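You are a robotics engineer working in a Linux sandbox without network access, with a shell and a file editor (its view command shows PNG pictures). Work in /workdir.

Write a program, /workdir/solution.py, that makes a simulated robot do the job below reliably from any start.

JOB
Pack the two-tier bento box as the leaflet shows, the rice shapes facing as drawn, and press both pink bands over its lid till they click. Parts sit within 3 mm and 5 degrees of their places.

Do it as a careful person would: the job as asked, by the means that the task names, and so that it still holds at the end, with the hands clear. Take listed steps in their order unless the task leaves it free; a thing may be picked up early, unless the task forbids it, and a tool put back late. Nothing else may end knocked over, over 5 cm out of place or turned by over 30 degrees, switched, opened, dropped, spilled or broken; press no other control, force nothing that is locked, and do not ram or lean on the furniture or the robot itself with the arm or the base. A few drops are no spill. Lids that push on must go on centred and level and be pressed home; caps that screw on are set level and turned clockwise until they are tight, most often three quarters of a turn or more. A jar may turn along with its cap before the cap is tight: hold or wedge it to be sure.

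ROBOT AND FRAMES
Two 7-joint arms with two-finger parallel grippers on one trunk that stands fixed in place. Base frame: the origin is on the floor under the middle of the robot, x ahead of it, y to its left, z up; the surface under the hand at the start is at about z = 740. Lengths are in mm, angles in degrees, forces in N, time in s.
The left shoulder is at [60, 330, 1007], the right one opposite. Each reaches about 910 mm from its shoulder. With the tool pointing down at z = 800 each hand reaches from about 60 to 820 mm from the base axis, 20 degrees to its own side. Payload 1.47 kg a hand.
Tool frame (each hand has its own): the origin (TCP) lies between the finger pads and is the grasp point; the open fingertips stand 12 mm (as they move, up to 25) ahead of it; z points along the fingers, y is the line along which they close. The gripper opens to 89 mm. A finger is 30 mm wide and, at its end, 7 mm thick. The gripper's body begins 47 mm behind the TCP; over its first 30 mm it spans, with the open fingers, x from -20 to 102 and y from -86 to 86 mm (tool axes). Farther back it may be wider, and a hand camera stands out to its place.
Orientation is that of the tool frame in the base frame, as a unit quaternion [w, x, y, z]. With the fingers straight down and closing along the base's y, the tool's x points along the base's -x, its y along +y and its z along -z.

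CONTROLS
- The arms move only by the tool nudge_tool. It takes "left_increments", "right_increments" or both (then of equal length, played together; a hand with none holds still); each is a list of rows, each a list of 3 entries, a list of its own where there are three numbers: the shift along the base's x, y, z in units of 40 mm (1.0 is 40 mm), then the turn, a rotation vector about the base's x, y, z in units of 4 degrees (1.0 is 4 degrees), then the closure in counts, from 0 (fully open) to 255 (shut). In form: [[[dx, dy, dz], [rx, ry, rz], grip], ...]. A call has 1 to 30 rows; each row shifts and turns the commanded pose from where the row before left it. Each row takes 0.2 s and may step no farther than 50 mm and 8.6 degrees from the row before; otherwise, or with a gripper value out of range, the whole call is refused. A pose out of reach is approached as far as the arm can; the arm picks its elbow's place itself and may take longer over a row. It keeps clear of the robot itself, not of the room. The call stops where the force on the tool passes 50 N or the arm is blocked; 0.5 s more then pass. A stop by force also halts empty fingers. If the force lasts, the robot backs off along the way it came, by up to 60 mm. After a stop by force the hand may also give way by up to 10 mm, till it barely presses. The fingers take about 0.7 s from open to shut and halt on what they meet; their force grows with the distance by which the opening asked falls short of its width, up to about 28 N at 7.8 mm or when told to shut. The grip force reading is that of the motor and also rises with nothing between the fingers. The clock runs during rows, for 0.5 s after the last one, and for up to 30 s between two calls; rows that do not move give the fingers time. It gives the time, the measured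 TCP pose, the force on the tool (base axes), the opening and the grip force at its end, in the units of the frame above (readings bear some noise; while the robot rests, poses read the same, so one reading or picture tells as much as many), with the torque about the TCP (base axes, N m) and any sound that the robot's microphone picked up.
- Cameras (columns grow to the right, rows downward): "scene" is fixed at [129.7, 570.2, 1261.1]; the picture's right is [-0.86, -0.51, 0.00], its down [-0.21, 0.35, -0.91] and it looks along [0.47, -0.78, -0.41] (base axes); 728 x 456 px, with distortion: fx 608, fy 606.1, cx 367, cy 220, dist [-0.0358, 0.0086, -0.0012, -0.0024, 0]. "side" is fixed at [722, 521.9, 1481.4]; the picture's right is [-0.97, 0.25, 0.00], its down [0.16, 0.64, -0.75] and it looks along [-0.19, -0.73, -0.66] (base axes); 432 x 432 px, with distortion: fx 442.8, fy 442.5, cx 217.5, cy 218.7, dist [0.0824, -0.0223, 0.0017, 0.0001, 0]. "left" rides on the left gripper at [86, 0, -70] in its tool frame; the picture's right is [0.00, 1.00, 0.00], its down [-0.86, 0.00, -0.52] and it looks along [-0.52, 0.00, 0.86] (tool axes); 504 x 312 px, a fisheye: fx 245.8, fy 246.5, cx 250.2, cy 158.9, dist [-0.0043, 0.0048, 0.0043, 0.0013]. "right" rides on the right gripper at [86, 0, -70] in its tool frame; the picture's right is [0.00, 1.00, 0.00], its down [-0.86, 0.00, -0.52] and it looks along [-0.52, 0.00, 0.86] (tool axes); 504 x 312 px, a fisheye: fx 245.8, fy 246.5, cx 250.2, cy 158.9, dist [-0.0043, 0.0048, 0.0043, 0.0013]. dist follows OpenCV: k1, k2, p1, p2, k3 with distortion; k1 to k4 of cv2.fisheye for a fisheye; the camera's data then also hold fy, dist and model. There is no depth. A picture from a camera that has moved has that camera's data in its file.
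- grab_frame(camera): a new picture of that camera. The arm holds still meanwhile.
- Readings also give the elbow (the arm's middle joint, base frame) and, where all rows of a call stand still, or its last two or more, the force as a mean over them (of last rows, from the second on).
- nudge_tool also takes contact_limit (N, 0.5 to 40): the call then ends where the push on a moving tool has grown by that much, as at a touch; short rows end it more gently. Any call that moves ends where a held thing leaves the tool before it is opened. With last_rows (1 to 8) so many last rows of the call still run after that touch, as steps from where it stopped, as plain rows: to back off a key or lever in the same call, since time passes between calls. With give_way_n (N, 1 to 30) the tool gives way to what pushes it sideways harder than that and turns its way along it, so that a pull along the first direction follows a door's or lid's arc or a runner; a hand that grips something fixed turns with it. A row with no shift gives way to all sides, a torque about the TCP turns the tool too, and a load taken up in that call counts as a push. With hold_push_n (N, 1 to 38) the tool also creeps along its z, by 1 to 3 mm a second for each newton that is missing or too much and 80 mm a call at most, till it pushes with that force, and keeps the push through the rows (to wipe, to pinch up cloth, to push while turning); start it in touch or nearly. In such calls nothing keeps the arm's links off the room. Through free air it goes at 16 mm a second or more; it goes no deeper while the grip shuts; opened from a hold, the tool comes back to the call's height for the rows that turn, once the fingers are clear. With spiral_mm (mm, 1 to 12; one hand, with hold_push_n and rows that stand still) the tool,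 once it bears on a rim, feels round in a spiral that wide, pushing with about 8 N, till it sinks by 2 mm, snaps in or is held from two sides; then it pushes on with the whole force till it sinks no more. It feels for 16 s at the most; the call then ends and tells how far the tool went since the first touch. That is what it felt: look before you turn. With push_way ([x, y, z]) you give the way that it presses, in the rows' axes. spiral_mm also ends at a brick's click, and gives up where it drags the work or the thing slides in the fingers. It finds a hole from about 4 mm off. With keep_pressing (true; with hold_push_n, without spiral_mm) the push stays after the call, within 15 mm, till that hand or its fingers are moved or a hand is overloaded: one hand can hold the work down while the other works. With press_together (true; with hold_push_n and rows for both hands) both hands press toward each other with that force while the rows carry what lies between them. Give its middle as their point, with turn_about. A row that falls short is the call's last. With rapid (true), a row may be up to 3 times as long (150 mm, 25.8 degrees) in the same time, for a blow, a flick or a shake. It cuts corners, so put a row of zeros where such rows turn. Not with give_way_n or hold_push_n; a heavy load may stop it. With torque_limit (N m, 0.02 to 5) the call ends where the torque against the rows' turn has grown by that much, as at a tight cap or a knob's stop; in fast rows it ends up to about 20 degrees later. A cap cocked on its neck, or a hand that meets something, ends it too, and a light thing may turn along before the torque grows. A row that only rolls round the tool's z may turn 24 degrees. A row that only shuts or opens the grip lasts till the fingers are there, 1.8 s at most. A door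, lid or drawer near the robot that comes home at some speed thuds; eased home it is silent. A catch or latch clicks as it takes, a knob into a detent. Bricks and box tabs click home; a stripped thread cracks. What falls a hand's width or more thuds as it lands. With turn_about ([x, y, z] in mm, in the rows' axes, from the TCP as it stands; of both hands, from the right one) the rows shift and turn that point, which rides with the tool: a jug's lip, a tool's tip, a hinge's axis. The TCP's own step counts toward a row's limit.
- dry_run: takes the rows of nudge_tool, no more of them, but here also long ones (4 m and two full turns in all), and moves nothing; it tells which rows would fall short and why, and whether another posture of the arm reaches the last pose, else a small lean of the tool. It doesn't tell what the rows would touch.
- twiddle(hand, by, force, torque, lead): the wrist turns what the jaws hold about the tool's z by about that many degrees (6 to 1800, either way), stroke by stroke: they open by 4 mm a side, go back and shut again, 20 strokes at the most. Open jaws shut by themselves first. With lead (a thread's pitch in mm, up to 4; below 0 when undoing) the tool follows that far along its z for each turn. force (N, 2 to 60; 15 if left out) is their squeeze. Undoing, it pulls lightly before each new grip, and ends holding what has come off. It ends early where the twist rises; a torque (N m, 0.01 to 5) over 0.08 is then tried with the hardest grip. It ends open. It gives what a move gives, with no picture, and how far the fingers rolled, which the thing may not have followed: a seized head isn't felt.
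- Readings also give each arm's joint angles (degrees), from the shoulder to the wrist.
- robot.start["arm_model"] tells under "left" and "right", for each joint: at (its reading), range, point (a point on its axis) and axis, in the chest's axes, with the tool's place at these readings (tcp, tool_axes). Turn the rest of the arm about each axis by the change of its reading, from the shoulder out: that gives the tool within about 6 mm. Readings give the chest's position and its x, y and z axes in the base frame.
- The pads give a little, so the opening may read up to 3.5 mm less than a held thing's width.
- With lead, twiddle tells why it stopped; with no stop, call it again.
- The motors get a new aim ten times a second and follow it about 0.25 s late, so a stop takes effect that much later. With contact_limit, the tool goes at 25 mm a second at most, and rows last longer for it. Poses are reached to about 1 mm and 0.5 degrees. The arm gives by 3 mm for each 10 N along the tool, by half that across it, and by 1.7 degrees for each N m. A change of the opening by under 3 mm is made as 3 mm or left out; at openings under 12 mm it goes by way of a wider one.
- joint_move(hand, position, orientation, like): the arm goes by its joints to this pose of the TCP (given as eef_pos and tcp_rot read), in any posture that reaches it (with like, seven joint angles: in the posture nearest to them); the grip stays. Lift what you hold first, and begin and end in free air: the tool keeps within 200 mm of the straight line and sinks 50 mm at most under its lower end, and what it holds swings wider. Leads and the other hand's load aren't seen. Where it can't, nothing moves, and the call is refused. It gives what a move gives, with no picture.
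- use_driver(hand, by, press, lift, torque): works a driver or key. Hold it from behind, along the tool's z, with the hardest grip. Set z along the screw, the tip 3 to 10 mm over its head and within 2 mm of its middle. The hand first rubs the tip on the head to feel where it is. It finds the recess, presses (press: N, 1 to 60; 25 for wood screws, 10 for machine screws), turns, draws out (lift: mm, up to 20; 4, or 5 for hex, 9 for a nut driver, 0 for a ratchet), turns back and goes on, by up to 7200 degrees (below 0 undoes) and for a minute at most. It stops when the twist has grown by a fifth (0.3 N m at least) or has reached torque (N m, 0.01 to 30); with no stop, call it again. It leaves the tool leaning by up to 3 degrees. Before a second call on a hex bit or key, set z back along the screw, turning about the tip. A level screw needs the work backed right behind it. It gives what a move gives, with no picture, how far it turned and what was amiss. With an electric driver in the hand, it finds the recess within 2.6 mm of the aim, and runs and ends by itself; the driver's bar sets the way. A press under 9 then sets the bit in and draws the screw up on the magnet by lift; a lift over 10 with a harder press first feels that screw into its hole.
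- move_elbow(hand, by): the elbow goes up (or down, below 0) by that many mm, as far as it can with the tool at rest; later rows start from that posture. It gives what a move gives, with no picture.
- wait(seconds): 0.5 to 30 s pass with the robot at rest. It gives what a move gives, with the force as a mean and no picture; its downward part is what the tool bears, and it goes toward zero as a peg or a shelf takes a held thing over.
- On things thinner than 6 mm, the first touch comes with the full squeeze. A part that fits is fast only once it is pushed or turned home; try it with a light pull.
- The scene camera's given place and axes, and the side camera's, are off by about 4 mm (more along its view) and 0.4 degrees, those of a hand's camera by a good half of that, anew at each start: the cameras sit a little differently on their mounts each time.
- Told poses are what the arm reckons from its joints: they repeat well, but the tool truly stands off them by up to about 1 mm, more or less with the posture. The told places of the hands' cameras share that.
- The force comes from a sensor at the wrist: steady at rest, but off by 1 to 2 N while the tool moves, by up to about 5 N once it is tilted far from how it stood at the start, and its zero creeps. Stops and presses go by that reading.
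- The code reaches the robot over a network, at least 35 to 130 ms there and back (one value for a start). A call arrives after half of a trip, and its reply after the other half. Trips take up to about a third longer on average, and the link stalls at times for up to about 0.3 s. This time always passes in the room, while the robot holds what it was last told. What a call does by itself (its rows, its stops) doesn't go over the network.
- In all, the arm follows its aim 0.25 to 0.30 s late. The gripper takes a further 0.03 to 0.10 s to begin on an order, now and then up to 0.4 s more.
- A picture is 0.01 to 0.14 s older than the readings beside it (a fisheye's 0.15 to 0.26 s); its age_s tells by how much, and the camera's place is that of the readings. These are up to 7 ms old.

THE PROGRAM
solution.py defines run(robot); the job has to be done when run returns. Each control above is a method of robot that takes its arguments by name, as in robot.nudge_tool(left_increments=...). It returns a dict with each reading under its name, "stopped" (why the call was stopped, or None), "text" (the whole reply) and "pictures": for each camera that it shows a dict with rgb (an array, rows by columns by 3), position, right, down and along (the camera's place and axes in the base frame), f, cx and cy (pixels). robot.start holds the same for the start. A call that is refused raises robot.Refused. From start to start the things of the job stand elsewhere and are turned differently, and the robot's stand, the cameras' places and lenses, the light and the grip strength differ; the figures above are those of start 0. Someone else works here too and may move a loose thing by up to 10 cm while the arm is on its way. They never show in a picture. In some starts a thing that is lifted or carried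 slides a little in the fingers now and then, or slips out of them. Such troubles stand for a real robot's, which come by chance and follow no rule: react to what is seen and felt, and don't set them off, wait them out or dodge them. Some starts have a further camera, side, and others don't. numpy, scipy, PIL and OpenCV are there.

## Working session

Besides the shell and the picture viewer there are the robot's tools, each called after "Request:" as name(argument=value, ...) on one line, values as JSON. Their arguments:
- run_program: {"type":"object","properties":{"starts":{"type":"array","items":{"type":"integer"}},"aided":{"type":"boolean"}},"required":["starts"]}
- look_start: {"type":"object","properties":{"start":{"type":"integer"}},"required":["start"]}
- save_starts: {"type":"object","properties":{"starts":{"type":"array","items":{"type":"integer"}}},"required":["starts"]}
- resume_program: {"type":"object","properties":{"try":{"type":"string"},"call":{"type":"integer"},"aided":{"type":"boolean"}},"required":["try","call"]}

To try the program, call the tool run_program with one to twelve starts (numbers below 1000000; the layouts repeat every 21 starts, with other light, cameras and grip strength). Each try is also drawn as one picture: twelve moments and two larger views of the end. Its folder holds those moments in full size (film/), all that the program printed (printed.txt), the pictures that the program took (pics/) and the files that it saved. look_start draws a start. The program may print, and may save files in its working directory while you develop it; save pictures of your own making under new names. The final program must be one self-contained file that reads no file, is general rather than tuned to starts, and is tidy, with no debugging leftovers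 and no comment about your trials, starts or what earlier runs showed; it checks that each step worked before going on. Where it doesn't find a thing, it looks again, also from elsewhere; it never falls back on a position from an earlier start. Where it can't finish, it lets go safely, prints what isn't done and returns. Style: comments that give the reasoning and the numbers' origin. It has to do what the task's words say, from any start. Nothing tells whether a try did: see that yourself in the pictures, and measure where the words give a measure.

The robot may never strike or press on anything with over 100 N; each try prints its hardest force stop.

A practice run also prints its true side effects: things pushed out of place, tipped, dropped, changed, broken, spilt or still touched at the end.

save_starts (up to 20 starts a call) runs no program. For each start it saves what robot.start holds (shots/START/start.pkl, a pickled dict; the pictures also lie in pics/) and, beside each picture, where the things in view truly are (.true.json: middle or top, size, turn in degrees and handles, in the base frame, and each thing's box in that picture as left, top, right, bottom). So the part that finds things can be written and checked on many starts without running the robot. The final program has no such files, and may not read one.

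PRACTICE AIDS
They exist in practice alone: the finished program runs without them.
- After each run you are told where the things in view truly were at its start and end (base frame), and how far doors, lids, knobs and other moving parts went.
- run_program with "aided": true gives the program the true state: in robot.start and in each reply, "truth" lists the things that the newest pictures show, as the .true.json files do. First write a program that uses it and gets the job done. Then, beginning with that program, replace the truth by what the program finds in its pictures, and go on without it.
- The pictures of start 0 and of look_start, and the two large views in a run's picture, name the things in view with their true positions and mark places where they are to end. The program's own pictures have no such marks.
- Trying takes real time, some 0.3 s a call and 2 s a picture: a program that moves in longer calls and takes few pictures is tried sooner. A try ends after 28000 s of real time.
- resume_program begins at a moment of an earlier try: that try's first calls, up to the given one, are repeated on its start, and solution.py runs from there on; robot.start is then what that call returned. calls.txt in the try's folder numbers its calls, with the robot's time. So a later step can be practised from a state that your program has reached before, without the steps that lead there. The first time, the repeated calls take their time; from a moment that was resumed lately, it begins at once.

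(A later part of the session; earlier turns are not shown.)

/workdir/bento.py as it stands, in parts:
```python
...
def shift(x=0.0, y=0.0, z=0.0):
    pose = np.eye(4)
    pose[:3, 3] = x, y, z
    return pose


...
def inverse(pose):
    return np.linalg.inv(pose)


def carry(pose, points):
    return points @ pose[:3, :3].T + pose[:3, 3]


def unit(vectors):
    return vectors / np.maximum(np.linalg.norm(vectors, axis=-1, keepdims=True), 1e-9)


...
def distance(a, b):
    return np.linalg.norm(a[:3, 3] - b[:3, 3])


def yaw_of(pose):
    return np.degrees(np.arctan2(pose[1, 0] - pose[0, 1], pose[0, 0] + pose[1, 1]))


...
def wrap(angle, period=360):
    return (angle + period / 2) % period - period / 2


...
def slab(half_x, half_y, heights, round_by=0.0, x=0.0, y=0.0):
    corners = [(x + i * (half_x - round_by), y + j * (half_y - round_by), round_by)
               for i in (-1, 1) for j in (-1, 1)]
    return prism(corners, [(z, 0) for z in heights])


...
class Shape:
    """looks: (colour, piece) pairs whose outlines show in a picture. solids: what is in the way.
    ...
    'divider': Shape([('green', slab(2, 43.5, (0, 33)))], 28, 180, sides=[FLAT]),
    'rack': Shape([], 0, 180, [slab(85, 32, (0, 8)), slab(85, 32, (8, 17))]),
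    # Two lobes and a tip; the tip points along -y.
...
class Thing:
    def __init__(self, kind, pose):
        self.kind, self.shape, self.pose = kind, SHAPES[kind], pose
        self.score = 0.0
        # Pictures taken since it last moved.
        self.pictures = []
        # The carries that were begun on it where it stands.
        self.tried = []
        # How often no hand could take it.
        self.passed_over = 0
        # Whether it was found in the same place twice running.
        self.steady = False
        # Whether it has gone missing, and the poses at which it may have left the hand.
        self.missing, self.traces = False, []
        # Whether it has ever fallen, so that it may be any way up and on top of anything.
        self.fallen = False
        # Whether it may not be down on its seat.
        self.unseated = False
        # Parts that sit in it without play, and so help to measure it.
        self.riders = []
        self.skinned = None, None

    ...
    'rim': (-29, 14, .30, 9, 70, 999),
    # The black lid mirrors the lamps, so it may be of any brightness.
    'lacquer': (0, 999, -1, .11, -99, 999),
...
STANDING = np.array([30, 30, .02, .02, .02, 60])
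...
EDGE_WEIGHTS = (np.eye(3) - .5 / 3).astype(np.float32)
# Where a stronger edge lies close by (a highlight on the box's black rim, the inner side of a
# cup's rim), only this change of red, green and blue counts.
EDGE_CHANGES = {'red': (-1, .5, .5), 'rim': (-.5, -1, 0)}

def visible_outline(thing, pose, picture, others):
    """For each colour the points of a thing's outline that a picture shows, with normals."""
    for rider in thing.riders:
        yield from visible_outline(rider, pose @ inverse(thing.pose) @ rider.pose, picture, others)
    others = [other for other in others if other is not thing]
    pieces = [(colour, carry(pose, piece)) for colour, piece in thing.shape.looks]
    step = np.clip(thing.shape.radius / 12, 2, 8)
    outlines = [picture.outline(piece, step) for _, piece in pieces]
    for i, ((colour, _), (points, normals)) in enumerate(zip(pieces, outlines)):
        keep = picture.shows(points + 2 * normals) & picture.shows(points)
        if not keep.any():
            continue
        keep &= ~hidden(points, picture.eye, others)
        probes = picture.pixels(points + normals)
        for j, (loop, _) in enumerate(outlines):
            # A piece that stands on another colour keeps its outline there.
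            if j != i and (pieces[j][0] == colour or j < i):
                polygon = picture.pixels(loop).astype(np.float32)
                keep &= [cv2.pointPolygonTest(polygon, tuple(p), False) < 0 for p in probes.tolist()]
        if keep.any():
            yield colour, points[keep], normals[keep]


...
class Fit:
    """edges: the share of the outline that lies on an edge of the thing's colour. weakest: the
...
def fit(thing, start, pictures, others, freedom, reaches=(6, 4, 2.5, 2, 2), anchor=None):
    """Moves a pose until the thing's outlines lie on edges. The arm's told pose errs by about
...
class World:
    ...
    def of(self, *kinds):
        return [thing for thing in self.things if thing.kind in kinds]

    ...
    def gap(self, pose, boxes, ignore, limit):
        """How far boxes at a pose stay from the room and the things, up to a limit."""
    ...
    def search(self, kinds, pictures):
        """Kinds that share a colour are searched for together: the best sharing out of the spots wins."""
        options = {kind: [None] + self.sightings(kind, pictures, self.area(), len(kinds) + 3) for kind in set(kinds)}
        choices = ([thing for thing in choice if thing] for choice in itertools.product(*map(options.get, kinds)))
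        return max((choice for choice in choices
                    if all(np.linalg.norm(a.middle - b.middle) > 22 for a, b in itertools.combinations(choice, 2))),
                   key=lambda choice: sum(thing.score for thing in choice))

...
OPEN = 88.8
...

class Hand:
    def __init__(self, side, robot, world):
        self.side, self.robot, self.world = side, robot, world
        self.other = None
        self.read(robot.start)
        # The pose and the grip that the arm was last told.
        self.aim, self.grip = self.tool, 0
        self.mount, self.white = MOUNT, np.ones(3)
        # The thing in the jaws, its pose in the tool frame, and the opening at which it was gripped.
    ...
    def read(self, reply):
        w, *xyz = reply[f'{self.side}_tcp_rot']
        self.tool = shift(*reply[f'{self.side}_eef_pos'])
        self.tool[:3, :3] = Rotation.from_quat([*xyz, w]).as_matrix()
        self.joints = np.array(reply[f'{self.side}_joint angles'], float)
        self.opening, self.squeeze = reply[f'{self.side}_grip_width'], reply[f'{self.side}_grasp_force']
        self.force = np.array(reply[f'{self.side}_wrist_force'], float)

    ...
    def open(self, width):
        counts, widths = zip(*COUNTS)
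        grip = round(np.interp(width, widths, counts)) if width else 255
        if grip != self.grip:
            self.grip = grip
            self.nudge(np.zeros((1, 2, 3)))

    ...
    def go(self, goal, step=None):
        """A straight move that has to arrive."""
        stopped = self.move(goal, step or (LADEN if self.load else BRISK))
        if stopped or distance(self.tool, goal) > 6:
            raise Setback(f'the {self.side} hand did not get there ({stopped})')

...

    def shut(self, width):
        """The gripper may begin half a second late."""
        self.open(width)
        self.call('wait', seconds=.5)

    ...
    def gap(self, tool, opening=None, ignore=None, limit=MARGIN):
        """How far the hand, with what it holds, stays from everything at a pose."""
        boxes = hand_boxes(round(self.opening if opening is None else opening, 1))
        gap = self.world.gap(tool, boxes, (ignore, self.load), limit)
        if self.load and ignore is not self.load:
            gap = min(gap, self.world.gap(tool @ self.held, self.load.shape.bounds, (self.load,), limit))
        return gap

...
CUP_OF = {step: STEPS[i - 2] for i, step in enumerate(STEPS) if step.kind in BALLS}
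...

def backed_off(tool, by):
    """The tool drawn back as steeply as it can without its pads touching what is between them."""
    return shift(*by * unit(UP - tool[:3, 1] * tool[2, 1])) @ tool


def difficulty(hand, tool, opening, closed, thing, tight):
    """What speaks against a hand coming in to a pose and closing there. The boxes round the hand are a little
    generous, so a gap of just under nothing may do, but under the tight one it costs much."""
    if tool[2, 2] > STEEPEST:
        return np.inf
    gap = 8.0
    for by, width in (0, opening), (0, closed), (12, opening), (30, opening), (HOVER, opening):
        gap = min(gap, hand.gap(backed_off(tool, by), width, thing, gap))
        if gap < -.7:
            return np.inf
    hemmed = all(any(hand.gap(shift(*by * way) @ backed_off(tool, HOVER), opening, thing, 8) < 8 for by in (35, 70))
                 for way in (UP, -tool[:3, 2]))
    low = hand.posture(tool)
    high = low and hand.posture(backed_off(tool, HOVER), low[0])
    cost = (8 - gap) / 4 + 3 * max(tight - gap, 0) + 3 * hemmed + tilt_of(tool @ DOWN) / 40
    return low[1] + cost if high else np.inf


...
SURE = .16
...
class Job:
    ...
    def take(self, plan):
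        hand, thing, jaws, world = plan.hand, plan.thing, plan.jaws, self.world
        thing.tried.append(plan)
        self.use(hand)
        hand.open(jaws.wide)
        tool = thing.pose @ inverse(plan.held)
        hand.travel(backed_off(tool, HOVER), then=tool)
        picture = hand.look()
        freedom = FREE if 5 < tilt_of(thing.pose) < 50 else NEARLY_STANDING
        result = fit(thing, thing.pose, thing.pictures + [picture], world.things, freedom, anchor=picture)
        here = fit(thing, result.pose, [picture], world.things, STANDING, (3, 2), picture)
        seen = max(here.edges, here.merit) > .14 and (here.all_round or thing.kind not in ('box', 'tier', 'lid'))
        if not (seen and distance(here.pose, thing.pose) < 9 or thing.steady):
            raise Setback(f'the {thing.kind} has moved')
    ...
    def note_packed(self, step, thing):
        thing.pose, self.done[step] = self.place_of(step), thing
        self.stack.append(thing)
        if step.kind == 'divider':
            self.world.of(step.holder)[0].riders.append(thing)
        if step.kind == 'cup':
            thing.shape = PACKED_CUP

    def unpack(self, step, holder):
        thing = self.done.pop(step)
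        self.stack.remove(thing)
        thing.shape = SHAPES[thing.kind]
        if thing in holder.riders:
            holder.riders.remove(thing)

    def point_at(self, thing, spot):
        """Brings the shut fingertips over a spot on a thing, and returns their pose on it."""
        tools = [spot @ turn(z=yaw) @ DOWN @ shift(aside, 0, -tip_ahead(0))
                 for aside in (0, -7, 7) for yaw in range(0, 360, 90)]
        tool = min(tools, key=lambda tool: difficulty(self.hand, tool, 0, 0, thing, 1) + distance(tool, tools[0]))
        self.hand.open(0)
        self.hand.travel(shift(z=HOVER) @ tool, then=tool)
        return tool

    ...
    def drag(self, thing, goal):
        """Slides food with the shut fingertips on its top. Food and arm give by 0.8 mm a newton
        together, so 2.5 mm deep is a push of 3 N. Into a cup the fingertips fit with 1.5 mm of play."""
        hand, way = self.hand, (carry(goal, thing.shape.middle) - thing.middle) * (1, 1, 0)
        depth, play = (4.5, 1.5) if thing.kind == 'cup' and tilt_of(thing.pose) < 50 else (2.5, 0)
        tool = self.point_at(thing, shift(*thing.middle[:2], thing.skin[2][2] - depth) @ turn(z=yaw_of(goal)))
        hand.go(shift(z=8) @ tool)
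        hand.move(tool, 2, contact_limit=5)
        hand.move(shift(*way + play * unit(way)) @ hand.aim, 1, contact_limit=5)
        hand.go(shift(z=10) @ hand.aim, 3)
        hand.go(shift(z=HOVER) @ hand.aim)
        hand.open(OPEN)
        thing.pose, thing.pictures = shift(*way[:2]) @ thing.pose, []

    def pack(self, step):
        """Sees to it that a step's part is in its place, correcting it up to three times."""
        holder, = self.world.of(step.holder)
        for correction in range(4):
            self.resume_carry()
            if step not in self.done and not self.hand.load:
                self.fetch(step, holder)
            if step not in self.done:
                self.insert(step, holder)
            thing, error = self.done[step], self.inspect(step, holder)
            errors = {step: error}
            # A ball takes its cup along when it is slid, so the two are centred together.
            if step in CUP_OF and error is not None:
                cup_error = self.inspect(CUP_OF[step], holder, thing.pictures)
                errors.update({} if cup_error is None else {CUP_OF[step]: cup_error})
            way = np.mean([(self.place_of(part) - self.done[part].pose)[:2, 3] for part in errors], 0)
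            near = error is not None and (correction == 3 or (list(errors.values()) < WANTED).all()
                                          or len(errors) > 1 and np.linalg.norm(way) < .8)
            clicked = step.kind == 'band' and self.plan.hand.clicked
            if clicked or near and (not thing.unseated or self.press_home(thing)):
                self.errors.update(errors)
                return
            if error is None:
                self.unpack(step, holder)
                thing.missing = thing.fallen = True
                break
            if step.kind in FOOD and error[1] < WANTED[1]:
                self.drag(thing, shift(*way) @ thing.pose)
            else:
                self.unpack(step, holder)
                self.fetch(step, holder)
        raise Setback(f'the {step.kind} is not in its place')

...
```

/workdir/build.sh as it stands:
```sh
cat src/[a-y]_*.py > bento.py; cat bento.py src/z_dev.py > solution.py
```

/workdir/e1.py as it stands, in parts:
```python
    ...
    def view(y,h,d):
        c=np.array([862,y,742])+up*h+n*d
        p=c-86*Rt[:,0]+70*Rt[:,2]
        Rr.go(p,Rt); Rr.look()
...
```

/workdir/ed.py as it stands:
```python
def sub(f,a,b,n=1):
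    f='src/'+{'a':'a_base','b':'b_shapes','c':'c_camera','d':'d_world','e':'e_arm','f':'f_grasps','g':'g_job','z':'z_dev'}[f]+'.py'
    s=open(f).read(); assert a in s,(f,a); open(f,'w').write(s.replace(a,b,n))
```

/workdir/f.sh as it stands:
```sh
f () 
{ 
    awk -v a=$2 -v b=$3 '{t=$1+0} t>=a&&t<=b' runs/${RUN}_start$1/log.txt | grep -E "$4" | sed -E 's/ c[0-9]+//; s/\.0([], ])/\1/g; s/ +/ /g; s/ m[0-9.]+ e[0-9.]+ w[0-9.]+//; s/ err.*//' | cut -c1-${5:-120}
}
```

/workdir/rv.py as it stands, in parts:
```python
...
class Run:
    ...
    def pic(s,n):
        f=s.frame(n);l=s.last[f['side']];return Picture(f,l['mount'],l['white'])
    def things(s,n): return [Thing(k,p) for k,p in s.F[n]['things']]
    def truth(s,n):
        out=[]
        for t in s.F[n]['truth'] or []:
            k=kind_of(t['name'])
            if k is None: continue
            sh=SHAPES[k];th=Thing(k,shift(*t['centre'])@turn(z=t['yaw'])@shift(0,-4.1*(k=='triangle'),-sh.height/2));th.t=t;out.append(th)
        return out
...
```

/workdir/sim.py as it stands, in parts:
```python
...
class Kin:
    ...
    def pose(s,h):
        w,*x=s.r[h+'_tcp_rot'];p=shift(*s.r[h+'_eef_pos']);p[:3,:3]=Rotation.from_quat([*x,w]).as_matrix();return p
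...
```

```bash
cd /workdir && cat > p22.py <<'EOF'
from ed import sub
sub('c',"""    # The black lid mirrors""","""    # Glare may turn a divider's top white.
    'light': (0, 999, -1, 9, 80, 999),
    # The black lid mirrors""")
sub('c',"""# Where a stronger edge lies close by (a highlight on the box's black rim, the inner side of a
# cup's rim), only this change of red, green and blue counts.
EDGE_CHANGES = {'red': (-1, .5, .5), 'rim': (-.5, -1, 0)}""","""# Where a stronger edge lies close by (a highlight on the box's black rim, the other side of a
# cup's rim or of a divider's top), only this change of red, green and blue counts.
EDGE_CHANGES = {'red': (-1, .5, .5), 'rim': (-.5, -1, 0), 'light': (.5, -1.2, 0)}""")
sub('c',"""    for rider in thing.riders:
        yield from visible_outline(rider, pose @ inverse(thing.pose) @ rider.pose, picture, others)
""","""    for slot in thing.filled_slots:
        yield from visible_outline(Thing('divider top', None), pose @ shift(*slot), picture, others)
""")
sub('b',"""    'rack': Shape(""","""    'divider top': Shape([('light', slab(2, 43.5, (33,)))], 33, 180, [slab(2, 43.5, (0, 33))]),
    'rack': Shape(""")
sub('b',"""        # Parts that sit in it without play, and so help to measure it.
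        self.riders = []""","""        # Where dividers sit in it. They have no play, and so help to measure it.
        self.filled_slots = []""")
sub('g',"riders.append(thing)","filled_slots.append(step.place)")
sub('g',"""        if thing in holder.riders:
            holder.riders.remove(thing)""","""        if step.kind == 'divider':
            holder.filled_slots.remove(step.place)""")
# jaws
sub('e','''    def shut(self, width):''','''    def set_jaws(self, width):
        """Sets the empty jaws, after backing off from anything that they might close or open on."""
        widths, tools = np.linspace(self.opening, width, 6), [self.aim]
        tools += itertools.takewhile(self.is_near, [backed_off(self.aim, by) for by in (15, 30, 45)])
        best = max(tools, key=lambda tool: min(self.gap(tool, opening, limit=6) for opening in widths))
        if best is not self.aim:
            self.go(best)
        self.open(width)

    def shut(self, width):''')
s=open('src/f_grasps.py').read();a=s.index('def backed_off');b=s.index('def difficulty');bo=s[a:b]
sub('f',bo,'')
sub('e','class Hand:',bo+'class Hand:')
sub('g','        hand.open(jaws.wide)\n','        hand.set_jaws(jaws.wide)\n')
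sub('g','self.hand.open(0)','self.hand.set_jaws(0)')
sub('g','        hand.open(OPEN)\n','        hand.set_jaws(OPEN)\n')
sub('g','''correcting it up to three times."""
        holder, = self.world.of(step.holder)
        for correction in range(4):''','''correcting it up to four times."""
        (holder,), slid = self.world.of(step.holder), np.zeros(2)
        for correction in range(5):''')
sub('g','correction == 3','correction == 4')
sub('g','''                self.drag(thing, shift(*way) @ thing.pose)
''','''                # A ball that lies on a facet rocks back, unless it is rolled on to the next one.
                rocked = step in CUP_OF and way @ slid > .6 * slid @ slid
                self.drag(thing, shift(*way + 5.5 * rocked * unit(way)) @ thing.pose)
                slid = way
''')
EOF
python p22.py; sh build.sh; cat > t30.py <<'EOF'
# replay of measure_stack; also from wrong starts
import bento,re
from rv import *
from multiprocessing import Pool
def one(f):
    name=f.split('/')[1].replace('start','');R=Run(name);out=[];seen=set();L=open(f).read().split('\n');rng=np.random.default_rng(len(L))
    for i,l in enumerate(L):
        m=re.search(r'p(\d+) +stack +\S+,\S+,(\S+) ',l)
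        if not m or m[1] in seen: continue
        seen.add(m[1]);n=int(m[1]);kind='box' if float(m[2])<760 else 'tier' if float(m[2])<800 else 'lid'
        T=R.things(n);h=[t for t in T if t.kind==kind][0]
        if kind!='lid': h.filled_slots=[(28.3*np.sign(carry(inverse(h.pose),t.middle)[0]),0,4 if kind=='box' else 10) for t in T if t.kind=='divider' and distance(t.pose,h.pose)<32]
        tr=[t for t in R.truth(n) if t.kind==kind][0]
        if distance(tr.pose,h.pose)>6: continue
        p=R.pic(n);row=[' load ' in L[i+1],len(h.filled_slots)+3*(kind=='lid')]
        r=fit(h,h.pose,[p],T,STANDING,(8,5,3,2,2),p);row+=[*(r.pose-tr.pose)[:2,3],wrap(yaw_of(r.pose)-yaw_of(tr.pose),180),r.merit,r.all_round]
        d=np.array([rng.normal()*2,rng.choice([-1,1])*rng.uniform(10,100)]);M=shift(*d)
        for t in T:
            if distance(t.pose,tr.pose)<110 and (not row[0] or distance(t.pose,p.tool)>60): t.pose=M@t.pose
        r=fit(h,h.pose,[p],T,STANDING,(8,5,3,2,2),p);row+=[d[1],distance(r.pose,tr.pose),r.merit,r.weakest/(r.edges+1e-9)]
        out.append(row)
    return out
with Pool(2) as P: E=np.array(sum(P.map(one,sorted(glob.glob('runs/04[04]_*/log.txt'))),[]),float)
np.save('t30.npy',E)
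np.set_printoptions(precision=2)
for v in 0,1:
    for k in range(4):
        X=E[(E[:,0]==v)&(E[:,1]==k),2:];print(v,k,len(X),X[:,:3].mean(0),X[:,:3].std(0),'>2:',(np.abs(X[:,:2]).max(1)>2).sum(),np.abs(X[:,:2]).max().round(1),'merit',np.percentile(X[:,3],[0,5,50]),'notround',(X[:,4]==0).sum())
        F=X[(X[:,6]>4)&(X[:,7]>.112)&(X[:,8]>.45)];print('   false',len(F),' '.join(f'{a:.0f}:{c:.2f}/{d:.2f}' for a,b,c,d in F[:25,5:]))
EOF
OMP_NUM_THREADS=1 timeout 570 python t30.py
```

```text
0 0 32 [ 0.23 -0.36  0.  ] [0.61 0.72 0.22] >2: 0 2.0 merit [0.4  0.46 0.61] notround 0
   false 0 
0 1 32 [ 0.32 -0.05  0.01] [0.58 0.43 0.26] >2: 0 1.2 merit [0.32 0.35 0.52] notround 0
   false 1 -54:0.12/0.48
0 2 427 [ 0.05  0.11 -0.07] [0.47 0.7  0.3 ] >2: 2 2.0 merit [0.32 0.41 0.55] notround 0
   false 61 59:0.17/0.88 56:0.46/0.88 -55:0.18/0.81 58:0.17/0.91 52:0.22/0.98 -61:0.32/0.89 -55:0.15/0.88 54:0.13/0.91 -53:0.15/0.89 -53:0.12/0.95 -56:0.49/0.79 57:0.29/0.98 -54:0.22/0.94 -56:0.23/0.96 -55:0.26/0.96 54:0.29/0.95 -57:0.23/0.74 -55:0.18/0.94 56:0.22/0.95 -60:0.32/0.90 60:0.14/0.91 53:0.17/0.94 -58:0.25/0.92 -63:0.57/0.95 -52:0.23/0.93
0 3 70 [-0.26  0.45 -0.02] [0.62 0.68 0.56] >2: 1 2.6 merit [0.17 0.17 0.27] notround 0
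   false 0 
1 0 32 [0.13 0.41 0.  ] [0.47 0.57 0.26] >2: 0 1.6 merit [0.42 0.45 0.53] notround 0
   false 0 
1 1 32 [ 0.02 -0.24 -0.01] [0.59 0.43 0.31] >2: 1 2.5 merit [0.39 0.43 0.56] notround 0
   false 0 
1 2 208 [-0.05  0.07 -0.03] [0.54 0.67 0.31] >2: 0 1.9 merit [0.24 0.38 0.52] notround 0
   false 17 56:0.13/0.95 -58:0.47/0.96 59:0.19/0.83 59:0.14/0.97 52:0.29/0.96 -60:0.20/0.97 -60:0.20/0.94 -61:0.26/0.93 -60:0.15/0.90 -56:0.12/0.93 -59:0.20/0.86 63:0.17/0.86 51:0.13/0.85 -56:0.16/0.85 56:0.51/0.95 59:0.14/0.80 52:0.13/0.94
1 3 33 [-0.17  0.49 -0.29] [0.49 0.72 0.67] >2: 0 1.7 merit [0.15 0.18 0.26] notround 0
   false 0 
```

```bash
cd /workdir && python - <<'EOF'
s=open('t30.py').read()
s=s.replace("def one(f):","def riv(h,p,T): return max(fit(h,h.pose@shift(x),[p],T,STANDING,(8,5,3,2,2),p).merit for x in(-56.6,56.6))\ndef one(f):")
s=s.replace("r.merit,r.all_round]","r.merit,r.all_round and r.merit>1.2*riv(h,p,T)]").replace("r.weakest/(r.edges+1e-9)]","r.weakest/(r.edges+1e-9)*(r.merit<.112 or r.merit>1.2*riv(h,p,T))]")
open('t30.py','w').write(s)
EOF
OMP_NUM_THREADS=1 timeout 570 python t30.py
```

```text
0 0 32 [ 0.23 -0.36  0.  ] [0.61 0.72 0.22] >2: 0 2.0 merit [0.4  0.46 0.61] notround 0
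   false 0 
0 1 32 [ 0.32 -0.05  0.01] [0.58 0.43 0.26] >2: 0 1.2 merit [0.32 0.35 0.52] notround 0
   false 0 
0 2 427 [ 0.05  0.11 -0.07] [0.47 0.7  0.3 ] >2: 2 2.0 merit [0.32 0.41 0.55] notround 57
   false 1 -56:0.49/0.79
0 3 70 [-0.26  0.45 -0.02] [0.62 0.68 0.56] >2: 1 2.6 merit [0.17 0.17 0.27] notround 0
   false 0 
1 0 32 [0.13 0.41 0.  ] [0.47 0.57 0.26] >2: 0 1.6 merit [0.42 0.45 0.53] notround 0
   false 0 
1 1 32 [ 0.02 -0.24 -0.01] [0.59 0.43 0.31] >2: 1 2.5 merit [0.39 0.43 0.56] notround 0
   false 0 
1 2 208 [-0.05  0.07 -0.03] [0.54 0.67 0.31] >2: 0 1.9 merit [0.24 0.38 0.52] notround 50
   false 0 
1 3 33 [-0.17  0.49 -0.29] [0.49 0.72 0.67] >2: 0 1.7 merit [0.15 0.18 0.26] notround 0
   false 0 
```

```bash
cd /workdir && cat > p23.py <<'EOF'
from ed import sub
sub('c','''in units of their errors."""

    def __init__(self, pose, edges=0.0, weakest=0.0, contrast=0.0, outlined=0.0, strain=0.0):''','''in units of their errors.
    count: how many points of the outline were in view."""

    def __init__(self, pose, edges=0.0, weakest=0.0, contrast=0.0, outlined=0.0, strain=0.0, count=0):''')
sub('c','''        self.all_round = weakest > .45 * edges
''','''        self.all_round, self.support = weakest > .45 * edges, self.merit * count
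''')
sub('c','''    return Fit(pose, (apt * on_edge).mean(), weakest, *np.sum([contrast, on_edge], 1) / (len(rows) + 10), strain)
''','''    contrast, outlined = np.sum([contrast, on_edge], 1) / (len(rows) + 10)
    return Fit(pose, (apt * on_edge).mean(), weakest, contrast, outlined, strain, len(rows))
''')
EOF
python p23.py; sh build.sh; python - <<'EOF'
s=open('t30.py').read()
s=s.replace("p).merit for x in(-56.6,56.6))","p).support for x in(-56.6,56.6))+1e-9")
s=s.replace("r.all_round and r.merit>1.2*riv(h,p,T)","r.support/riv(h,p,T)").replace("r.weakest/(r.edges+1e-9)*(r.merit<.112 or r.merit>1.2*riv(h,p,T))","r.all_round and r.merit>.112 and r.support/riv(h,p,T)")
s=s.replace("'notround',(X[:,4]==0).sum()","'ratio',np.sort(X[:,4])[:8]").replace("X[:,8]>.45","X[:,8]>.7")
open('t30.py','w').write(s)
EOF
OMP_NUM_THREADS=1 timeout 570 python t30.py
```

```text
0 0 32 [ 0.23 -0.36  0.  ] [0.61 0.72 0.22] >2: 0 2.0 merit [0.4  0.46 0.61] ratio [2.5  2.51 2.66 2.9  3.03 3.04 3.09 3.12]
   false 0 
0 1 32 [ 0.32 -0.05  0.01] [0.58 0.43 0.26] >2: 0 1.2 merit [0.32 0.35 0.52] ratio [3.23 3.7  4.13 4.14 4.93 5.   5.09 5.26]
   false 0 
0 2 427 [ 0.05  0.11 -0.07] [0.47 0.7  0.3 ] >2: 2 2.0 merit [0.32 0.41 0.55] ratio [1.01 1.03 1.03 1.07 1.08 1.1  1.1  1.11]
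   false 9 56:0.46/0.72 -56:0.49/0.90 57:0.29/0.73 -55:0.18/0.71 -58:0.25/0.79 -59:0.28/0.71 49:0.22/1.00 -56:0.32/0.81 55:0.36/0.77
0 3 70 [-0.26  0.45 -0.02] [0.62 0.68 0.56] >2: 1 2.6 merit [0.17 0.17 0.27] ratio [2.7  3.4  3.58 3.65 3.67 3.72 3.75 3.9 ]
   false 0 
1 0 32 [0.13 0.41 0.  ] [0.47 0.57 0.26] >2: 0 1.6 merit [0.42 0.45 0.53] ratio [2.42 2.54 2.7  2.9  2.91 2.91 2.93 2.95]
   false 0 
1 1 32 [ 0.02 -0.24 -0.01] [0.59 0.43 0.31] >2: 1 2.5 merit [0.39 0.43 0.56] ratio [4.76 5.13 5.64 5.79 6.06 6.38 6.53 6.55]
   false 0 
1 2 208 [-0.05  0.07 -0.03] [0.54 0.67 0.31] >2: 0 1.9 merit [0.24 0.38 0.52] ratio [1.02 1.05 1.07 1.07 1.08 1.1  1.13 1.14]
   false 3 -58:0.47/0.94 52:0.29/0.86 56:0.51/0.75
1 3 33 [-0.17  0.49 -0.29] [0.49 0.72 0.67] >2: 0 1.7 merit [0.15 0.18 0.26] ratio [2.   2.35 2.45 3.02 3.23 3.4  3.48 3.52]
   false 0 
```

```bash
cd /workdir && cat > p24.py <<'EOF'
from ed import sub
sub('g','''        was where it had been."""
        result = fit(holder, holder.pose, [picture], self.world.things, STANDING, (8, 5, 3, 2, 2), picture)
        found = result.merit > .7 * SURE and result.all_round
''','''        was where it had been. Moved on by just one compartment, it would still fit in part."""
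        result, *rivals = (fit(holder, holder.pose @ shift(x), [picture], self.world.things, STANDING, WIDE, picture)
                           for x in (0, -56.6, 56.6))
        found = result.merit > .7 * SURE and result.all_round and all(r.support < result.support for r in rivals)
''')
sub('g','(8, 5, 3, 2, 2)','WIDE')
sub('c','''# Brightness counts half''','''# How far edges are looked for in each round of a fit, in px.
NARROW, WIDE = (6, 4, 2.5, 2, 2), (8, 5, 3, 2, 2)
# Brightness counts half''')
sub('c','reaches=(6, 4, 2.5, 2, 2)','reaches=NARROW')
sub('d','reaches=(6, 4, 2.5, 2, 2)','reaches=NARROW')
EOF
python p24.py; sh build.sh; RUN=044; . ./f.sh; f 57 870 1060 "grip|\.\.|load|locate|weak|RESULT|release" 190;  f 56 245 300 "." 170; f 53 1150 1230 "release|RESULT|\.\." 170
```

```text
873s p85 locate tomato 639.2,-514,740 y0 t0 m0.47 | true [639, -516, 752] y-33 t0
886s p86 grip 25.6 5 [ 0.6 0.1 -0.1]
901s p86 .. nudge_tool stopped in row 6 (right hand): the held thing left the tool; the commanded pose is now the measured one [([607.8, -370, 834.3], [-0.2, -0.4, 0])]
903s p86 load 23.2 0 
930s p91 locate tomato 591,-350.5,749 y0 t0 m0.68 | true [591, -350, 762] y-160 t107
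938s p92 grip 22.3 2.7 [0.1 0. 0.2]
941s p92 .. nudge_tool stopped in row 4 (right hand): the held thing left the tool; the commanded pose is now the measured one [([591.5, -349.7, 844.9], [-0.2, -0.1, 0.1])]
943s p92 load 21.1 0 | true [591, -350, 762] y-160 t107
966s p97 locate tomato 569.6,-355.7,749 y-0 t0 m0.65 | true [570, -355, 762] y-155 t107
975s p98 grip 23.2 4.2 [-0.2 -0.1 0. ]
984s p98 .. nudge_tool stopped in row 12 (right hand): the held thing left the tool; the commanded pose is now the measured one [([534.2, -230.1, 902.5], [-0.3, 0, -0.1])]
986s p98 load 21.1 0 | true [570, -355, 762] y-155 t107
1008s p103 locate tomato 510.3,-293.4,740 y-0 t0 m0.65 | true [510, -293, 752] y-60 t145
1017s p104 grip 22.3 3.3 [-0.1 0.1 0.4]
1033s p105 load 22.3 3 | true [313, -11, 860] y15 t145
1038s p105 release 279.2,-9.8,793.7 y74.9 t0.1 [-0.2 0.1 0.3] 2.5
1041s p105 weak 24.2 25.2 0.1
1045s p106 RESULT tomato [0.4 0. ] -0.2,-0.2,0 y-0 t0 mo0.33 true [-1.2 0.3] y105 t145 z788.0
1045s p106 RESULT cup [1. 0.] 0,-1,0 y-0 t0 true [ 0.1 -1.7] y229 t0 z789.0
1056s p108 locate roll 399.1,-246.7,740 y-0 t0 m0.41 | true [399, -247, 753] y-16 t0
246s p28 locate heart 414.3,-327.7,740 y126.1 t0 m0.47 | true [414, -328, 753] y126 t0
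246s p28 take right 414.4,-327.7,773.9 y126.1 t0 [53.7 40.7 38.5 47.1]
255s p29 hover 414.5,-328,739.7 y126.1 t0 | true [414, -328, 753] y126 t0
257s p29 weak 38.5 38.1 0.1
260s p29 weak 37.8 38.1 0.1
263s p29 weak 37.1 37.2 0.1
264s p29 SETBACK the jaws missed the heart
267s p29 == heart (-57, 0, 4)
298s p36 locate heart 392,-381.7,740 y123.4 t0 m0.53 | true [392, -382, 753] y124 t0
298s p36 take right 392.1,-381.7,773.9 y-56.6 t0 [53.7 40.7 38.5 47.1]
1183s p116 release 338.9,-105.1,795.2 y-60.7 t12.9 [-0.9 -0.2 0.7] 18.2
1211s p119 RESULT pot [2.8 0. ] 0.2,-2.8,0 y0 t0 
1216s p119 .. nudge_tool stopped in row 5 (right hand): touch [([336.2, -103.9, 841.4], [-0.9, -0.3, 1.9])]
```

```bash
cd /workdir && sh build.sh; echo "DRILL=['band','cup','fish cake!','heart','lid','tier','divider','pot']" >> solution.py; cat dr.py | head -20
```

```text
# dr.py RUN [kind-regex] [chars]: drills, one line each
import sys,glob,re,itertools
for d in sorted(glob.glob(f'runs/{sys.argv[1]}*')):
    rows=[]
    for l in open(d+'/log.txt'):
        t=l.split('s ')[0]
        if m:=re.search(r'== (.*)',l): rows.append([f"{d.split('start')[1]} {m[1]} @{t}:"])
        if not rows: continue
        r=rows[-1];tt=re.search(r'true .* t(\d+)',l);tt='/'+tt[1] if tt else ''
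        if m:=re.search(r'locate ([a-z ]+) .*? t(\d+)',l): r.append(('' if m[1] in r[0] else m[1][:3])+f"L{m[2]}{tt}")
        if m:=re.search(r'REVERSED .*(True|False) (\[.*?\])',l): r.append('R'+m[1][0])
        if m:=re.search(r'take .* t(\d+).*\[ *([\d.]+)',l): r.append(f"k{m[1]}"+'E'*(m[2]=='88.8'))
        if m:=re.search(r'release .* t(\d+)',l): r.append(f"p{m[1]}")
        if m:=re.search(r'SETBACK (.*?)( m\d|\()',l): r.append('['+re.sub(r'the |divider|heart|roll|cup|pot|triangle|band|is |hand ','',m[1]).strip()[:14]+']')
        for w in('FORCED','DRAG','DRILL FAILED'):
            if w in l: r.append(w.split()[-1][:4])
        if re.search('DRILL [a-z]',l): r.append('OK'+tt)
    for r in rows:
        if re.search(sys.argv[2] if sys.argv[2:] else '',r[0]):
            s=re.sub(r'( .{6,}?)\1+',lambda m:f' ({m[1]} )x{len(m[0])//len(m[1])}',' '.join(r));n=int(sys.argv[3]) if sys.argv[3:] else 200
```

Request:
run_program(starts=[40,42,44,45], aided=true)

```text
start 40: the program ran to its end; ended at 1947 s after 1276 calls; force stops 0; side effects: none; picture: runs/045_start40/film.png
truly, at the start (base frame, mm): bento box middle [670.0, -125.0, 763.0], turned -90.0 degrees; upper bento tier middle [768.0, 92.0, 766.0], turned -84.0 degrees; bento lid middle [800.0, -125.0, 760.0], turned -92.0 degrees; green divider middle [624.0, 165.0, 764.0], turned -83.0 degrees; green divider middle [629.0, 126.0, 764.0], turned -83.0 degrees; green divider middle [634.0, 86.0, 764.0], turned -83.0 degrees; green divider middle [639.0, 46.0, 764.0], turned -83.0 degrees; heart onigiri middle [422.0, -16.0, 753.0], turned 63.0 degrees; heart onigiri middle [504.0, -215.0, 753.0], turned 113.0 degrees; triangle onigiri middle [563.0, -21.0, 753.0],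 turned -92.0 degrees; orange food cup middle [408.0, -178.0, 750.0], turned 111.0 degrees; omelette roll middle [684.0, -287.0, 762.0], turned -122.0 degrees; orange food cup middle [469.0, -293.0, 750.0], turned 66.0 degrees; omelette roll middle [676.0, -463.0, 753.0], turned 102.0 degrees; cherry tomato middle [383.0, -364.0, 752.0], turned 52.0 degrees; meatball middle [857.0, -427.0, 752.0], turned -50.0 degrees
truly, at the end (base frame, mm): bento box middle [300.0, 103.0, 763.0], turned -90.0 degrees; upper bento tier middle [433.0, -197.0, 782.0], turned -166.0 degrees; bento lid middle [718.0, -145.0, 760.0], turned -94.0 degrees; green divider middle [624.0, 165.0, 764.0], turned -83.0 degrees; green divider middle [481.0, -27.0, 770.0], turned -179.0 degrees; green divider middle [634.0, 86.0, 764.0], turned -83.0 degrees; green divider middle [639.0, 46.0, 764.0], turned -83.0 degrees; heart onigiri middle [419.0, -60.0, 753.0], turned 134.0 degrees; heart onigiri middle [505.0, -218.0, 753.0], turned 115.0 degrees; triangle onigiri middle [567.0, -13.0, 753.0], turned -101.0 degrees; orange food cup middle [318.0, -249.0, 750.0], turned 147.0 degrees; omelette roll middle [684.0, -287.0, 762.0], turned -122.0 degrees; orange food cup middle [469.0, -293.0, 750.0], turned 66.0 degrees; omelette roll middle [676.0, -463.0, 753.0], turned 102.0 degrees; cherry tomato middle [383.0, -364.0, 752.0], turned 52.0 degrees; meatball middle [857.0, -427.0, 752.0], turned -50.0 degrees
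end 1947s calls 1276 pics 202 real 1518

start 42: the program ran to its end; ended at 3133 s after 2112 calls; force stops 0; side effects: none; picture: runs/045_start42/film.png
truly, at the start (base frame, mm): bento box middle [670.0, -225.0, 763.0], turned -90.0 degrees; upper bento tier middle [762.0, 22.0, 766.0], turned 99.0 degrees; bento lid middle [794.0, -211.0, 760.0], turned -90.0 degrees; green divider middle [504.0, 0.0, 764.0], turned -82.0 degrees; green divider middle [509.0, -40.0, 764.0], turned -82.0 degrees; green divider middle [515.0, -79.0, 764.0], turned -82.0 degrees; green divider middle [520.0, -119.0, 764.0], turned -82.0 degrees; heart onigiri middle [647.0, -405.0, 762.0], turned 13.0 degrees; heart onigiri middle [379.0, -506.0, 753.0], turned -76.0 degrees; triangle onigiri middle [527.0, -315.0, 753.0], turned -70.0 degrees; orange food cup middle [371.0, -342.0, 750.0], turned 97.0 degrees; omelette roll middle [649.0, -483.0, 762.0], turned -76.0 degrees; orange food cup middle [752.0, -361.0, 759.0], turned -114.0 degrees; omelette roll middle [536.0, -462.0, 762.0], turned -120.0 degrees; cherry tomato middle [447.0, -453.0, 752.0], turned -81.0 degrees; meatball middle [743.0, -566.0, 752.0], turned -60.0 degrees
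truly, at the end (base frame, mm): bento box middle [341.0, -37.0, 763.0], turned -90.0 degrees; upper bento tier middle [699.0, 42.0, 766.0], turned 2.0 degrees; bento lid middle [436.0, -199.0, 760.0], turned -176.0 degrees; green divider middle [604.0, -99.0, 742.0], turned 0.0 degrees; green divider middle [510.0, -39.0, 764.0], turned -82.0 degrees; green divider middle [515.0, -79.0, 764.0], turned -82.0 degrees; green divider middle [520.0, -119.0, 764.0], turned -82.0 degrees; heart onigiri middle [404.0, -322.0, 753.0], turned -133.0 degrees; heart onigiri middle [335.0, -549.0, 753.0], turned -72.0 degrees; triangle onigiri middle [527.0, -315.0, 753.0], turned -70.0 degrees; orange food cup middle [274.0, -244.0, 750.0], turned -8.0 degrees; omelette roll middle [649.0, -483.0, 762.0], turned -76.0 degrees; orange food cup middle [752.0, -361.0, 759.0], turned -114.0 degrees; omelette roll middle [536.0, -462.0, 762.0], turned -120.0 degrees; cherry tomato middle [447.0, -453.0, 752.0], turned -81.0 degrees; meatball middle [743.0, -566.0, 752.0], turned -60.0 degrees
end 3133s calls 2109 pics 394 real 2419

start 44: the program ran to its end; ended at 2593 s after 1856 calls; force stops 0; side effects: none; picture: runs/045_start44/film.png
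truly, at the start (base frame, mm): bento box middle [669.0, -218.0, 763.0], turned -88.0 degrees; upper bento tier middle [766.0, 22.0, 766.0], turned 104.0 degrees; bento lid middle [800.0, -225.0, 760.0], turned -92.0 degrees; green divider middle [621.0, 39.0, 764.0], turned -84.0 degrees; green divider middle [625.0, -1.0, 764.0], turned -84.0 degrees; green divider middle [629.0, -41.0, 764.0], turned -84.0 degrees; green divider middle [633.0, -80.0, 764.0], turned -84.0 degrees; heart onigiri middle [538.0, -438.0, 762.0], turned 136.0 degrees; heart onigiri middle [574.0, -527.0, 762.0], turned 35.0 degrees; triangle onigiri middle [826.0, -516.0, 762.0], turned 81.0 degrees; orange food cup middle [547.0, -114.0, 750.0], turned -12.0 degrees; omelette roll middle [610.0, -421.0, 762.0], turned -57.0 degrees; orange food cup middle [654.0, -524.0, 759.0], turned -17.0 degrees; omelette roll middle [691.0, -422.0, 762.0], turned -5.0 degrees; cherry tomato middle [405.0, -381.0, 752.0], turned 85.0 degrees; meatball middle [837.0, -342.0, 753.0], turned -27.0 degrees
truly, at the end (base frame, mm): bento box middle [340.0, -36.0, 763.0], turned -90.0 degrees; upper bento tier middle [465.0, -191.0, 766.0], turned -134.0 degrees; bento lid middle [722.0, -197.0, 760.0], turned 179.0 degrees; green divider middle [621.0, 39.0, 764.0], turned -84.0 degrees; green divider middle [340.0, -455.0, 757.0], turned 45.0 degrees; green divider middle [629.0, -41.0, 764.0], turned -84.0 degrees; green divider middle [633.0, -80.0, 764.0], turned -84.0 degrees; heart onigiri middle [536.0, -58.0, 753.0], turned -15.0 degrees; heart onigiri middle [574.0, -527.0, 762.0], turned 35.0 degrees; triangle onigiri middle [826.0, -516.0, 762.0], turned 81.0 degrees; orange food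 cup middle [417.0, -127.0, 750.0], turned -142.0 degrees; omelette roll middle [610.0, -421.0, 762.0], turned -57.0 degrees; orange food cup middle [654.0, -524.0, 759.0], turned -17.0 degrees; omelette roll middle [691.0, -422.0, 762.0], turned -5.0 degrees; cherry tomato middle [405.0, -381.0, 752.0], turned 85.0 degrees; meatball middle [837.0, -342.0, 753.0], turned -27.0 degrees
end 2592s calls 1856 pics 379 real 1876

start 45: the program crashed; ended at 4516 s after 2791 calls; force stops 0; side effects: bento heart0 is still touched; bento heart1 is still touched; picture: runs/045_start45/film.png
truly, at the start (base frame, mm): bento box middle [676.0, -136.0, 763.0], turned -87.0 degrees; upper bento tier middle [781.0, 110.0, 766.0], turned 76.0 degrees; bento lid middle [801.0, -113.0, 760.0], turned -91.0 degrees; green divider middle [638.0, 138.0, 764.0], turned -93.0 degrees; green divider middle [636.0, 98.0, 764.0], turned -93.0 degrees; green divider middle [634.0, 58.0, 764.0], turned -93.0 degrees; green divider middle [631.0, 18.0, 764.0], turned -93.0 degrees; heart onigiri middle [540.0, 45.0, 753.0], turned 98.0 degrees; heart onigiri middle [541.0, -456.0, 757.0], turned 68.0 degrees; triangle onigiri middle [726.0, -407.0, 762.0], turned -73.0 degrees; orange food cup middle [821.0, -276.0, 759.0], turned 4.0 degrees; omelette roll middle [904.0, -427.0, 753.0], turned -92.0 degrees; orange food cup middle [456.0, -238.0, 750.0], turned -133.0 degrees; omelette roll middle [639.0, -435.0, 762.0], turned 21.0 degrees; cherry tomato middle [458.0, -423.0, 752.0], turned -133.0 degrees; meatball middle [389.0, -328.0, 752.0], turned 121.0 degrees
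truly, at the end (base frame, mm): bento box middle [340.0, -36.0, 763.0], turned -90.0 degrees; upper bento tier middle [781.0, 111.0, 766.0], turned 76.0 degrees; bento lid middle [802.0, -113.0, 760.0], turned -91.0 degrees; green divider middle [638.0, 138.0, 764.0], turned -93.0 degrees; green divider middle [636.0, 98.0, 764.0], turned -93.0 degrees; green divider middle [634.0, 58.0, 764.0], turned -93.0 degrees; green divider middle [631.0, 18.0, 764.0], turned -93.0 degrees; heart onigiri middle [320.0, -293.0, 974.0], turned -180.0 degrees; heart onigiri middle [320.0, 380.0, 979.0], turned 90.0 degrees; triangle onigiri middle [726.0, -407.0, 762.0], turned -73.0 degrees; orange food cup middle [821.0, -276.0, 759.0], turned 4.0 degrees; omelette roll middle [904.0, -427.0, 753.0], turned -92.0 degrees; orange food cup middle [354.0, 22.0, 754.0], turned -84.0 degrees; omelette roll middle [639.0, -435.0, 762.0], turned 21.0 degrees; cherry tomato middle [458.0, -423.0, 752.0], turned -133.0 degrees; meatball middle [389.0, -328.0, 752.0], turned 121.0 degrees
```

```bash
cd /workdir && sh build.sh; python dr.py 045 . 330
```

```text
40 band @135: L0 k0 FORC [has slipped ou] L90 k35 p0 L0 k0 p0 OK
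40 cup @297: L0/0 k36 FORC [has slipped ou] L0/0 k36 p0 OK/0
40 fish cake! @402: L180 k57 p89 RT L90 k15 p14 RT L180 k57 p90 RF L90 k15 p14 RF L0 k0 p0 OK
40 heart @726: L0/0 k0 FORC [has slipped ou] ( RF L0/0 k0 [something in w] )x2 ( RF L0/0 k0 p0 )x2 OK/0
40 lid @1109: L0/0 k25 FORC [lid has slippe] L0/0 k0 p0 OK/0
40 tier @1223: L0/0 k15 FORC [tier has slipp] L14/16 k14 p16 OK/16
40 divider @1351: L0/0 k0 FORC [has slipped ou] L90/90 k0 p89 L90/90 k0 p90 L90/90 k52E [something in w] L90/90 k0 p90 L90/90 k52E p0 L0/21 k0 p0 OK/21
40 pot @1761: L0 k0 FORC [has slipped ou] L82 k37 p15 L0 k0 p0 OK
42 band @130: L0 k0 FORC [has slipped ou] L90 k33 p0 L0 k0 [right arm stop] [has slipped ou] OK
42 cup @267: L0/0 k36 FORC [has slipped ou] L180/180 k33 p90 L75/76 k51 p0 L0/0 k36 p0 OK/0
42 fish cake! @494: L180 k57 p90 RF L90 k15 p14 RT L180 k57 p90 RT L90 k15 p15 RF L0 k0 p0 OK
42 heart @772: L0/0 k33 [joint_move was] [right arm has ] L0/0 k0 FORC [has slipped ou] RF L90/90 k15 p15 ( [joint_move was] )x2 [right arm has ] RT L180/180 k33 p90 RF L90/90 k24 p15 RF L0/0 k0 p0 OK/0
42 lid @1344: L0/0 k15 FORC [lid has slippe] L0/0 k0 p0 OK/0
42 tier @1475: L0/0 k15 FORC [tier has slipp] L0/0 k0 p0 OK/0
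42 divider @1583: L0/0 k0 [right did not ] [has slipped ou] L0/0 k0 FORC [has slipped ou] L90/90 k20 ( p90 L90/90 k0 )x2 p89 ( L90/90 k0 p90 )x2 [no can take] L0/0 k0 p0 OK/0
42 pot @1933: L0 k24 p0 L0 k0 FORC [has slipped ou] ( [not to be seen] )x10 FAIL
44 band @136: L0 k0 FORC [has slipped ou] L90 k0 ( [right arm has ] )x2 p90 L90 k0 [right did not ] [has slipped ou] L90 k0 ( [right arm has ] )x2 p89 L90 k0 p90 L90 k33 p0 L0 k0 p0 OK
44 cup @570: L0/0 k36 FORC [has slipped ou] L0/0 k36 p0 OK/0
44 fish cake! @651: L159 k36 p90 RF L90 k21 p15 RT L180 k57 p90 RT L90 k15 p14 RF L0 k0 p0 OK
44 heart @921: L0/0 k0 [has moved] L0/0 k0 FORC [has slipped ou] RF L0/0 k0 p0 OK/0
44 lid @1117: L0/0 k15 FORC [lid has slippe] L0/0 k0 p0 OK/0
44 tier @1219: L0/0 k15 FORC [tier has slipp] L0/0 k0 p0 OK/0
44 divider @1334: L0/0 k0 FORC [has slipped ou] L90/90 k0 p90 L90/90 k52E p179 L0/180 k0 p0 OK/180
44 pot @1529: L82 k18 p15 ( [not to be seen] )x10 FAIL
45 band @127: L0 k0 FORC [has slipped ou] L96 k13 p90 L90 k33 p0 L0 k0 p0 OK
45 cup @337: L0/0 k36 [right arm stop] FAIL
45 fish cake! @377: p0 L180 k57 [right did not ] p89 RF L90 k45 p14 RT L180 k57 p90 RF L90 k45 p14 RF L0 k0 p0 OK
45 heart @703: ( L0/0 k0 p0 )x5 [no can take] L25/24 k27 p14 ( L0/0 k0 p0 )x4 [no can take] L0/0 k0 [right did not ] ( [not to be seen] )x5 L0/0 k15 [something in w] L0/0 k33 ( p0 L0/0 k0 )x3 [left did not g] FAIL
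45 lid @3503: ( L0/0 [no can take li] )x10 FAIL
45 tier @4073: ( L0/0 [no can take ti] )x10 FAIL
45 divider @4436: ( L0/0 [no can take] )x2
```

```bash
cd /workdir && RUN=045; . ./f.sh; f 45 360 377 "." 200 | head -8; grep -A6 WATCHDOG runs/045_start45/log.txt | head -3 | cut -c1-100; echo; f 42 790 850 "take|SETB|drift|\.\." 200; grep -a -i -m3 "refus" runs/045_start42/calls.txt | cut -c1-400; echo; f 42 1640 1900 "locate|take|release|SETB" 130; echo; f 42 1990 2080 "locate|take|release|FORC|SETB|\.\." 150; f 44 1529 1700 "locate|take|release|FORC|SETB|grip|\.\." 150
```

```text
376s p39 drift [ 3.4 -3.9 -6.6 1.2 3.6 -1. -7. ] elbow 22 gap 51 off 12.1
377s p39 .. joint_move stopped (right hand): the arm was blocked (forearm on something outside); the commanded pose is now the measured one [([420, -217.1, 836.5], [-0.1, -0.1, 4.5])]
377s p39 SETBACK the right arm stopped on its way (stopped (right hand): the
377s p39 DRILL FAILED cup
377s p39 == fish cake!
4515s c2790 p365 WATCHDOG  line 1748, in locate
    result, near = (Fit(None), []) if thing.missing else self.examine(thing, was)
  File "solution.py", line 1734, in examine

807s p80 take right 325.9,-531.4,773.8 y-57.4 t33 [55.5 42.5 40.3 48.9]
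825s p80 SETBACK joint_move was refused: it found no way there; nothing moved
825s p80 SETBACK the right arm has no free way
835s p82 take right 647.2,-404.9,782.9 y-166.6 t0 [53.7 40.7 38.5 47.1]

1663s p154 SETBACK the divider has slipped out
1701s p161 locate divider 726.6,-119.7,742 y122.1 t90 m0.76 | true [718, -106, 742] y-59 t90
1701s p161 take right 723,-102.5,768.4 y-147.9 t20 [45 33 0 42]
1722s p162 release 620.1,-97.7,741.3 y180 t90 [-0.3 -0.3 1.7] 28.0
1741s p166 locate divider 620.4,-98,742 y180 t90 m0.59 | true [604, -99, 742] y0 t90
1741s p166 take right 603.9,-113.5,764.5 y90 t0 [45 33 0 42]
1763s p167 release 643.6,-74.1,741.4 y-134.9 t90 [-0.5 -0.5 2.3] 27.8
1781s p171 locate divider 643.5,-73.9,742 y-134.9 t90 m0.58 | true [632, -87, 742] y45 t90
1781s p171 take right 620.9,-74.6,764.5 y-44.9 t0 [45 33 0 42]
1804s p172 release 620,-98.3,741.4 y179.8 t89.9 [-0.3 -0.5 0.9] 27.5
1828s p176 locate divider 620.5,-97.9,742 y179.8 t90 m0.67 | true [604, -99, 742] y0 t90
1828s p176 take right 604,-82.3,764.5 y-90.2 t0 [45 33 0 42]
1848s p177 release 620.1,-97.8,741.2 y179.8 t90 [ 0. -0.2 0.5] 27.5
1871s p181 locate divider 620.4,-98.1,742 y-180 t90 m0.66 | true [604, -99, 742] y0 t90
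1871s p181 take right 603.9,-82.7,764.5 y-90 t0 [45 33 0 42]
1891s p182 release 620.6,-97.9,741.1 y-179.7 t90.1 [ 0. -0.3 1.4] 27.9
1896s p182 SETBACK no hand can take the divider

2020s p192 FORCED pot
2023s p192 SETBACK the pot has slipped out
1550s p168 locate pot 731.5,-290.5,752 y6.1 t82 m0.15 
1550s p168 take right 731.9,-317,774.3 y102.4 t18.8 [42. 29.4 27.5 36. ]
1564s p169 grip 30 17.9 [-0.1 0.3 -0.3]
1584s p169 release 479.6,44,744.3 y165.1 t15 [-0.7 0.5 -0.4] 17.7
1695s p191 SETBACK the pot is not to be seen
```

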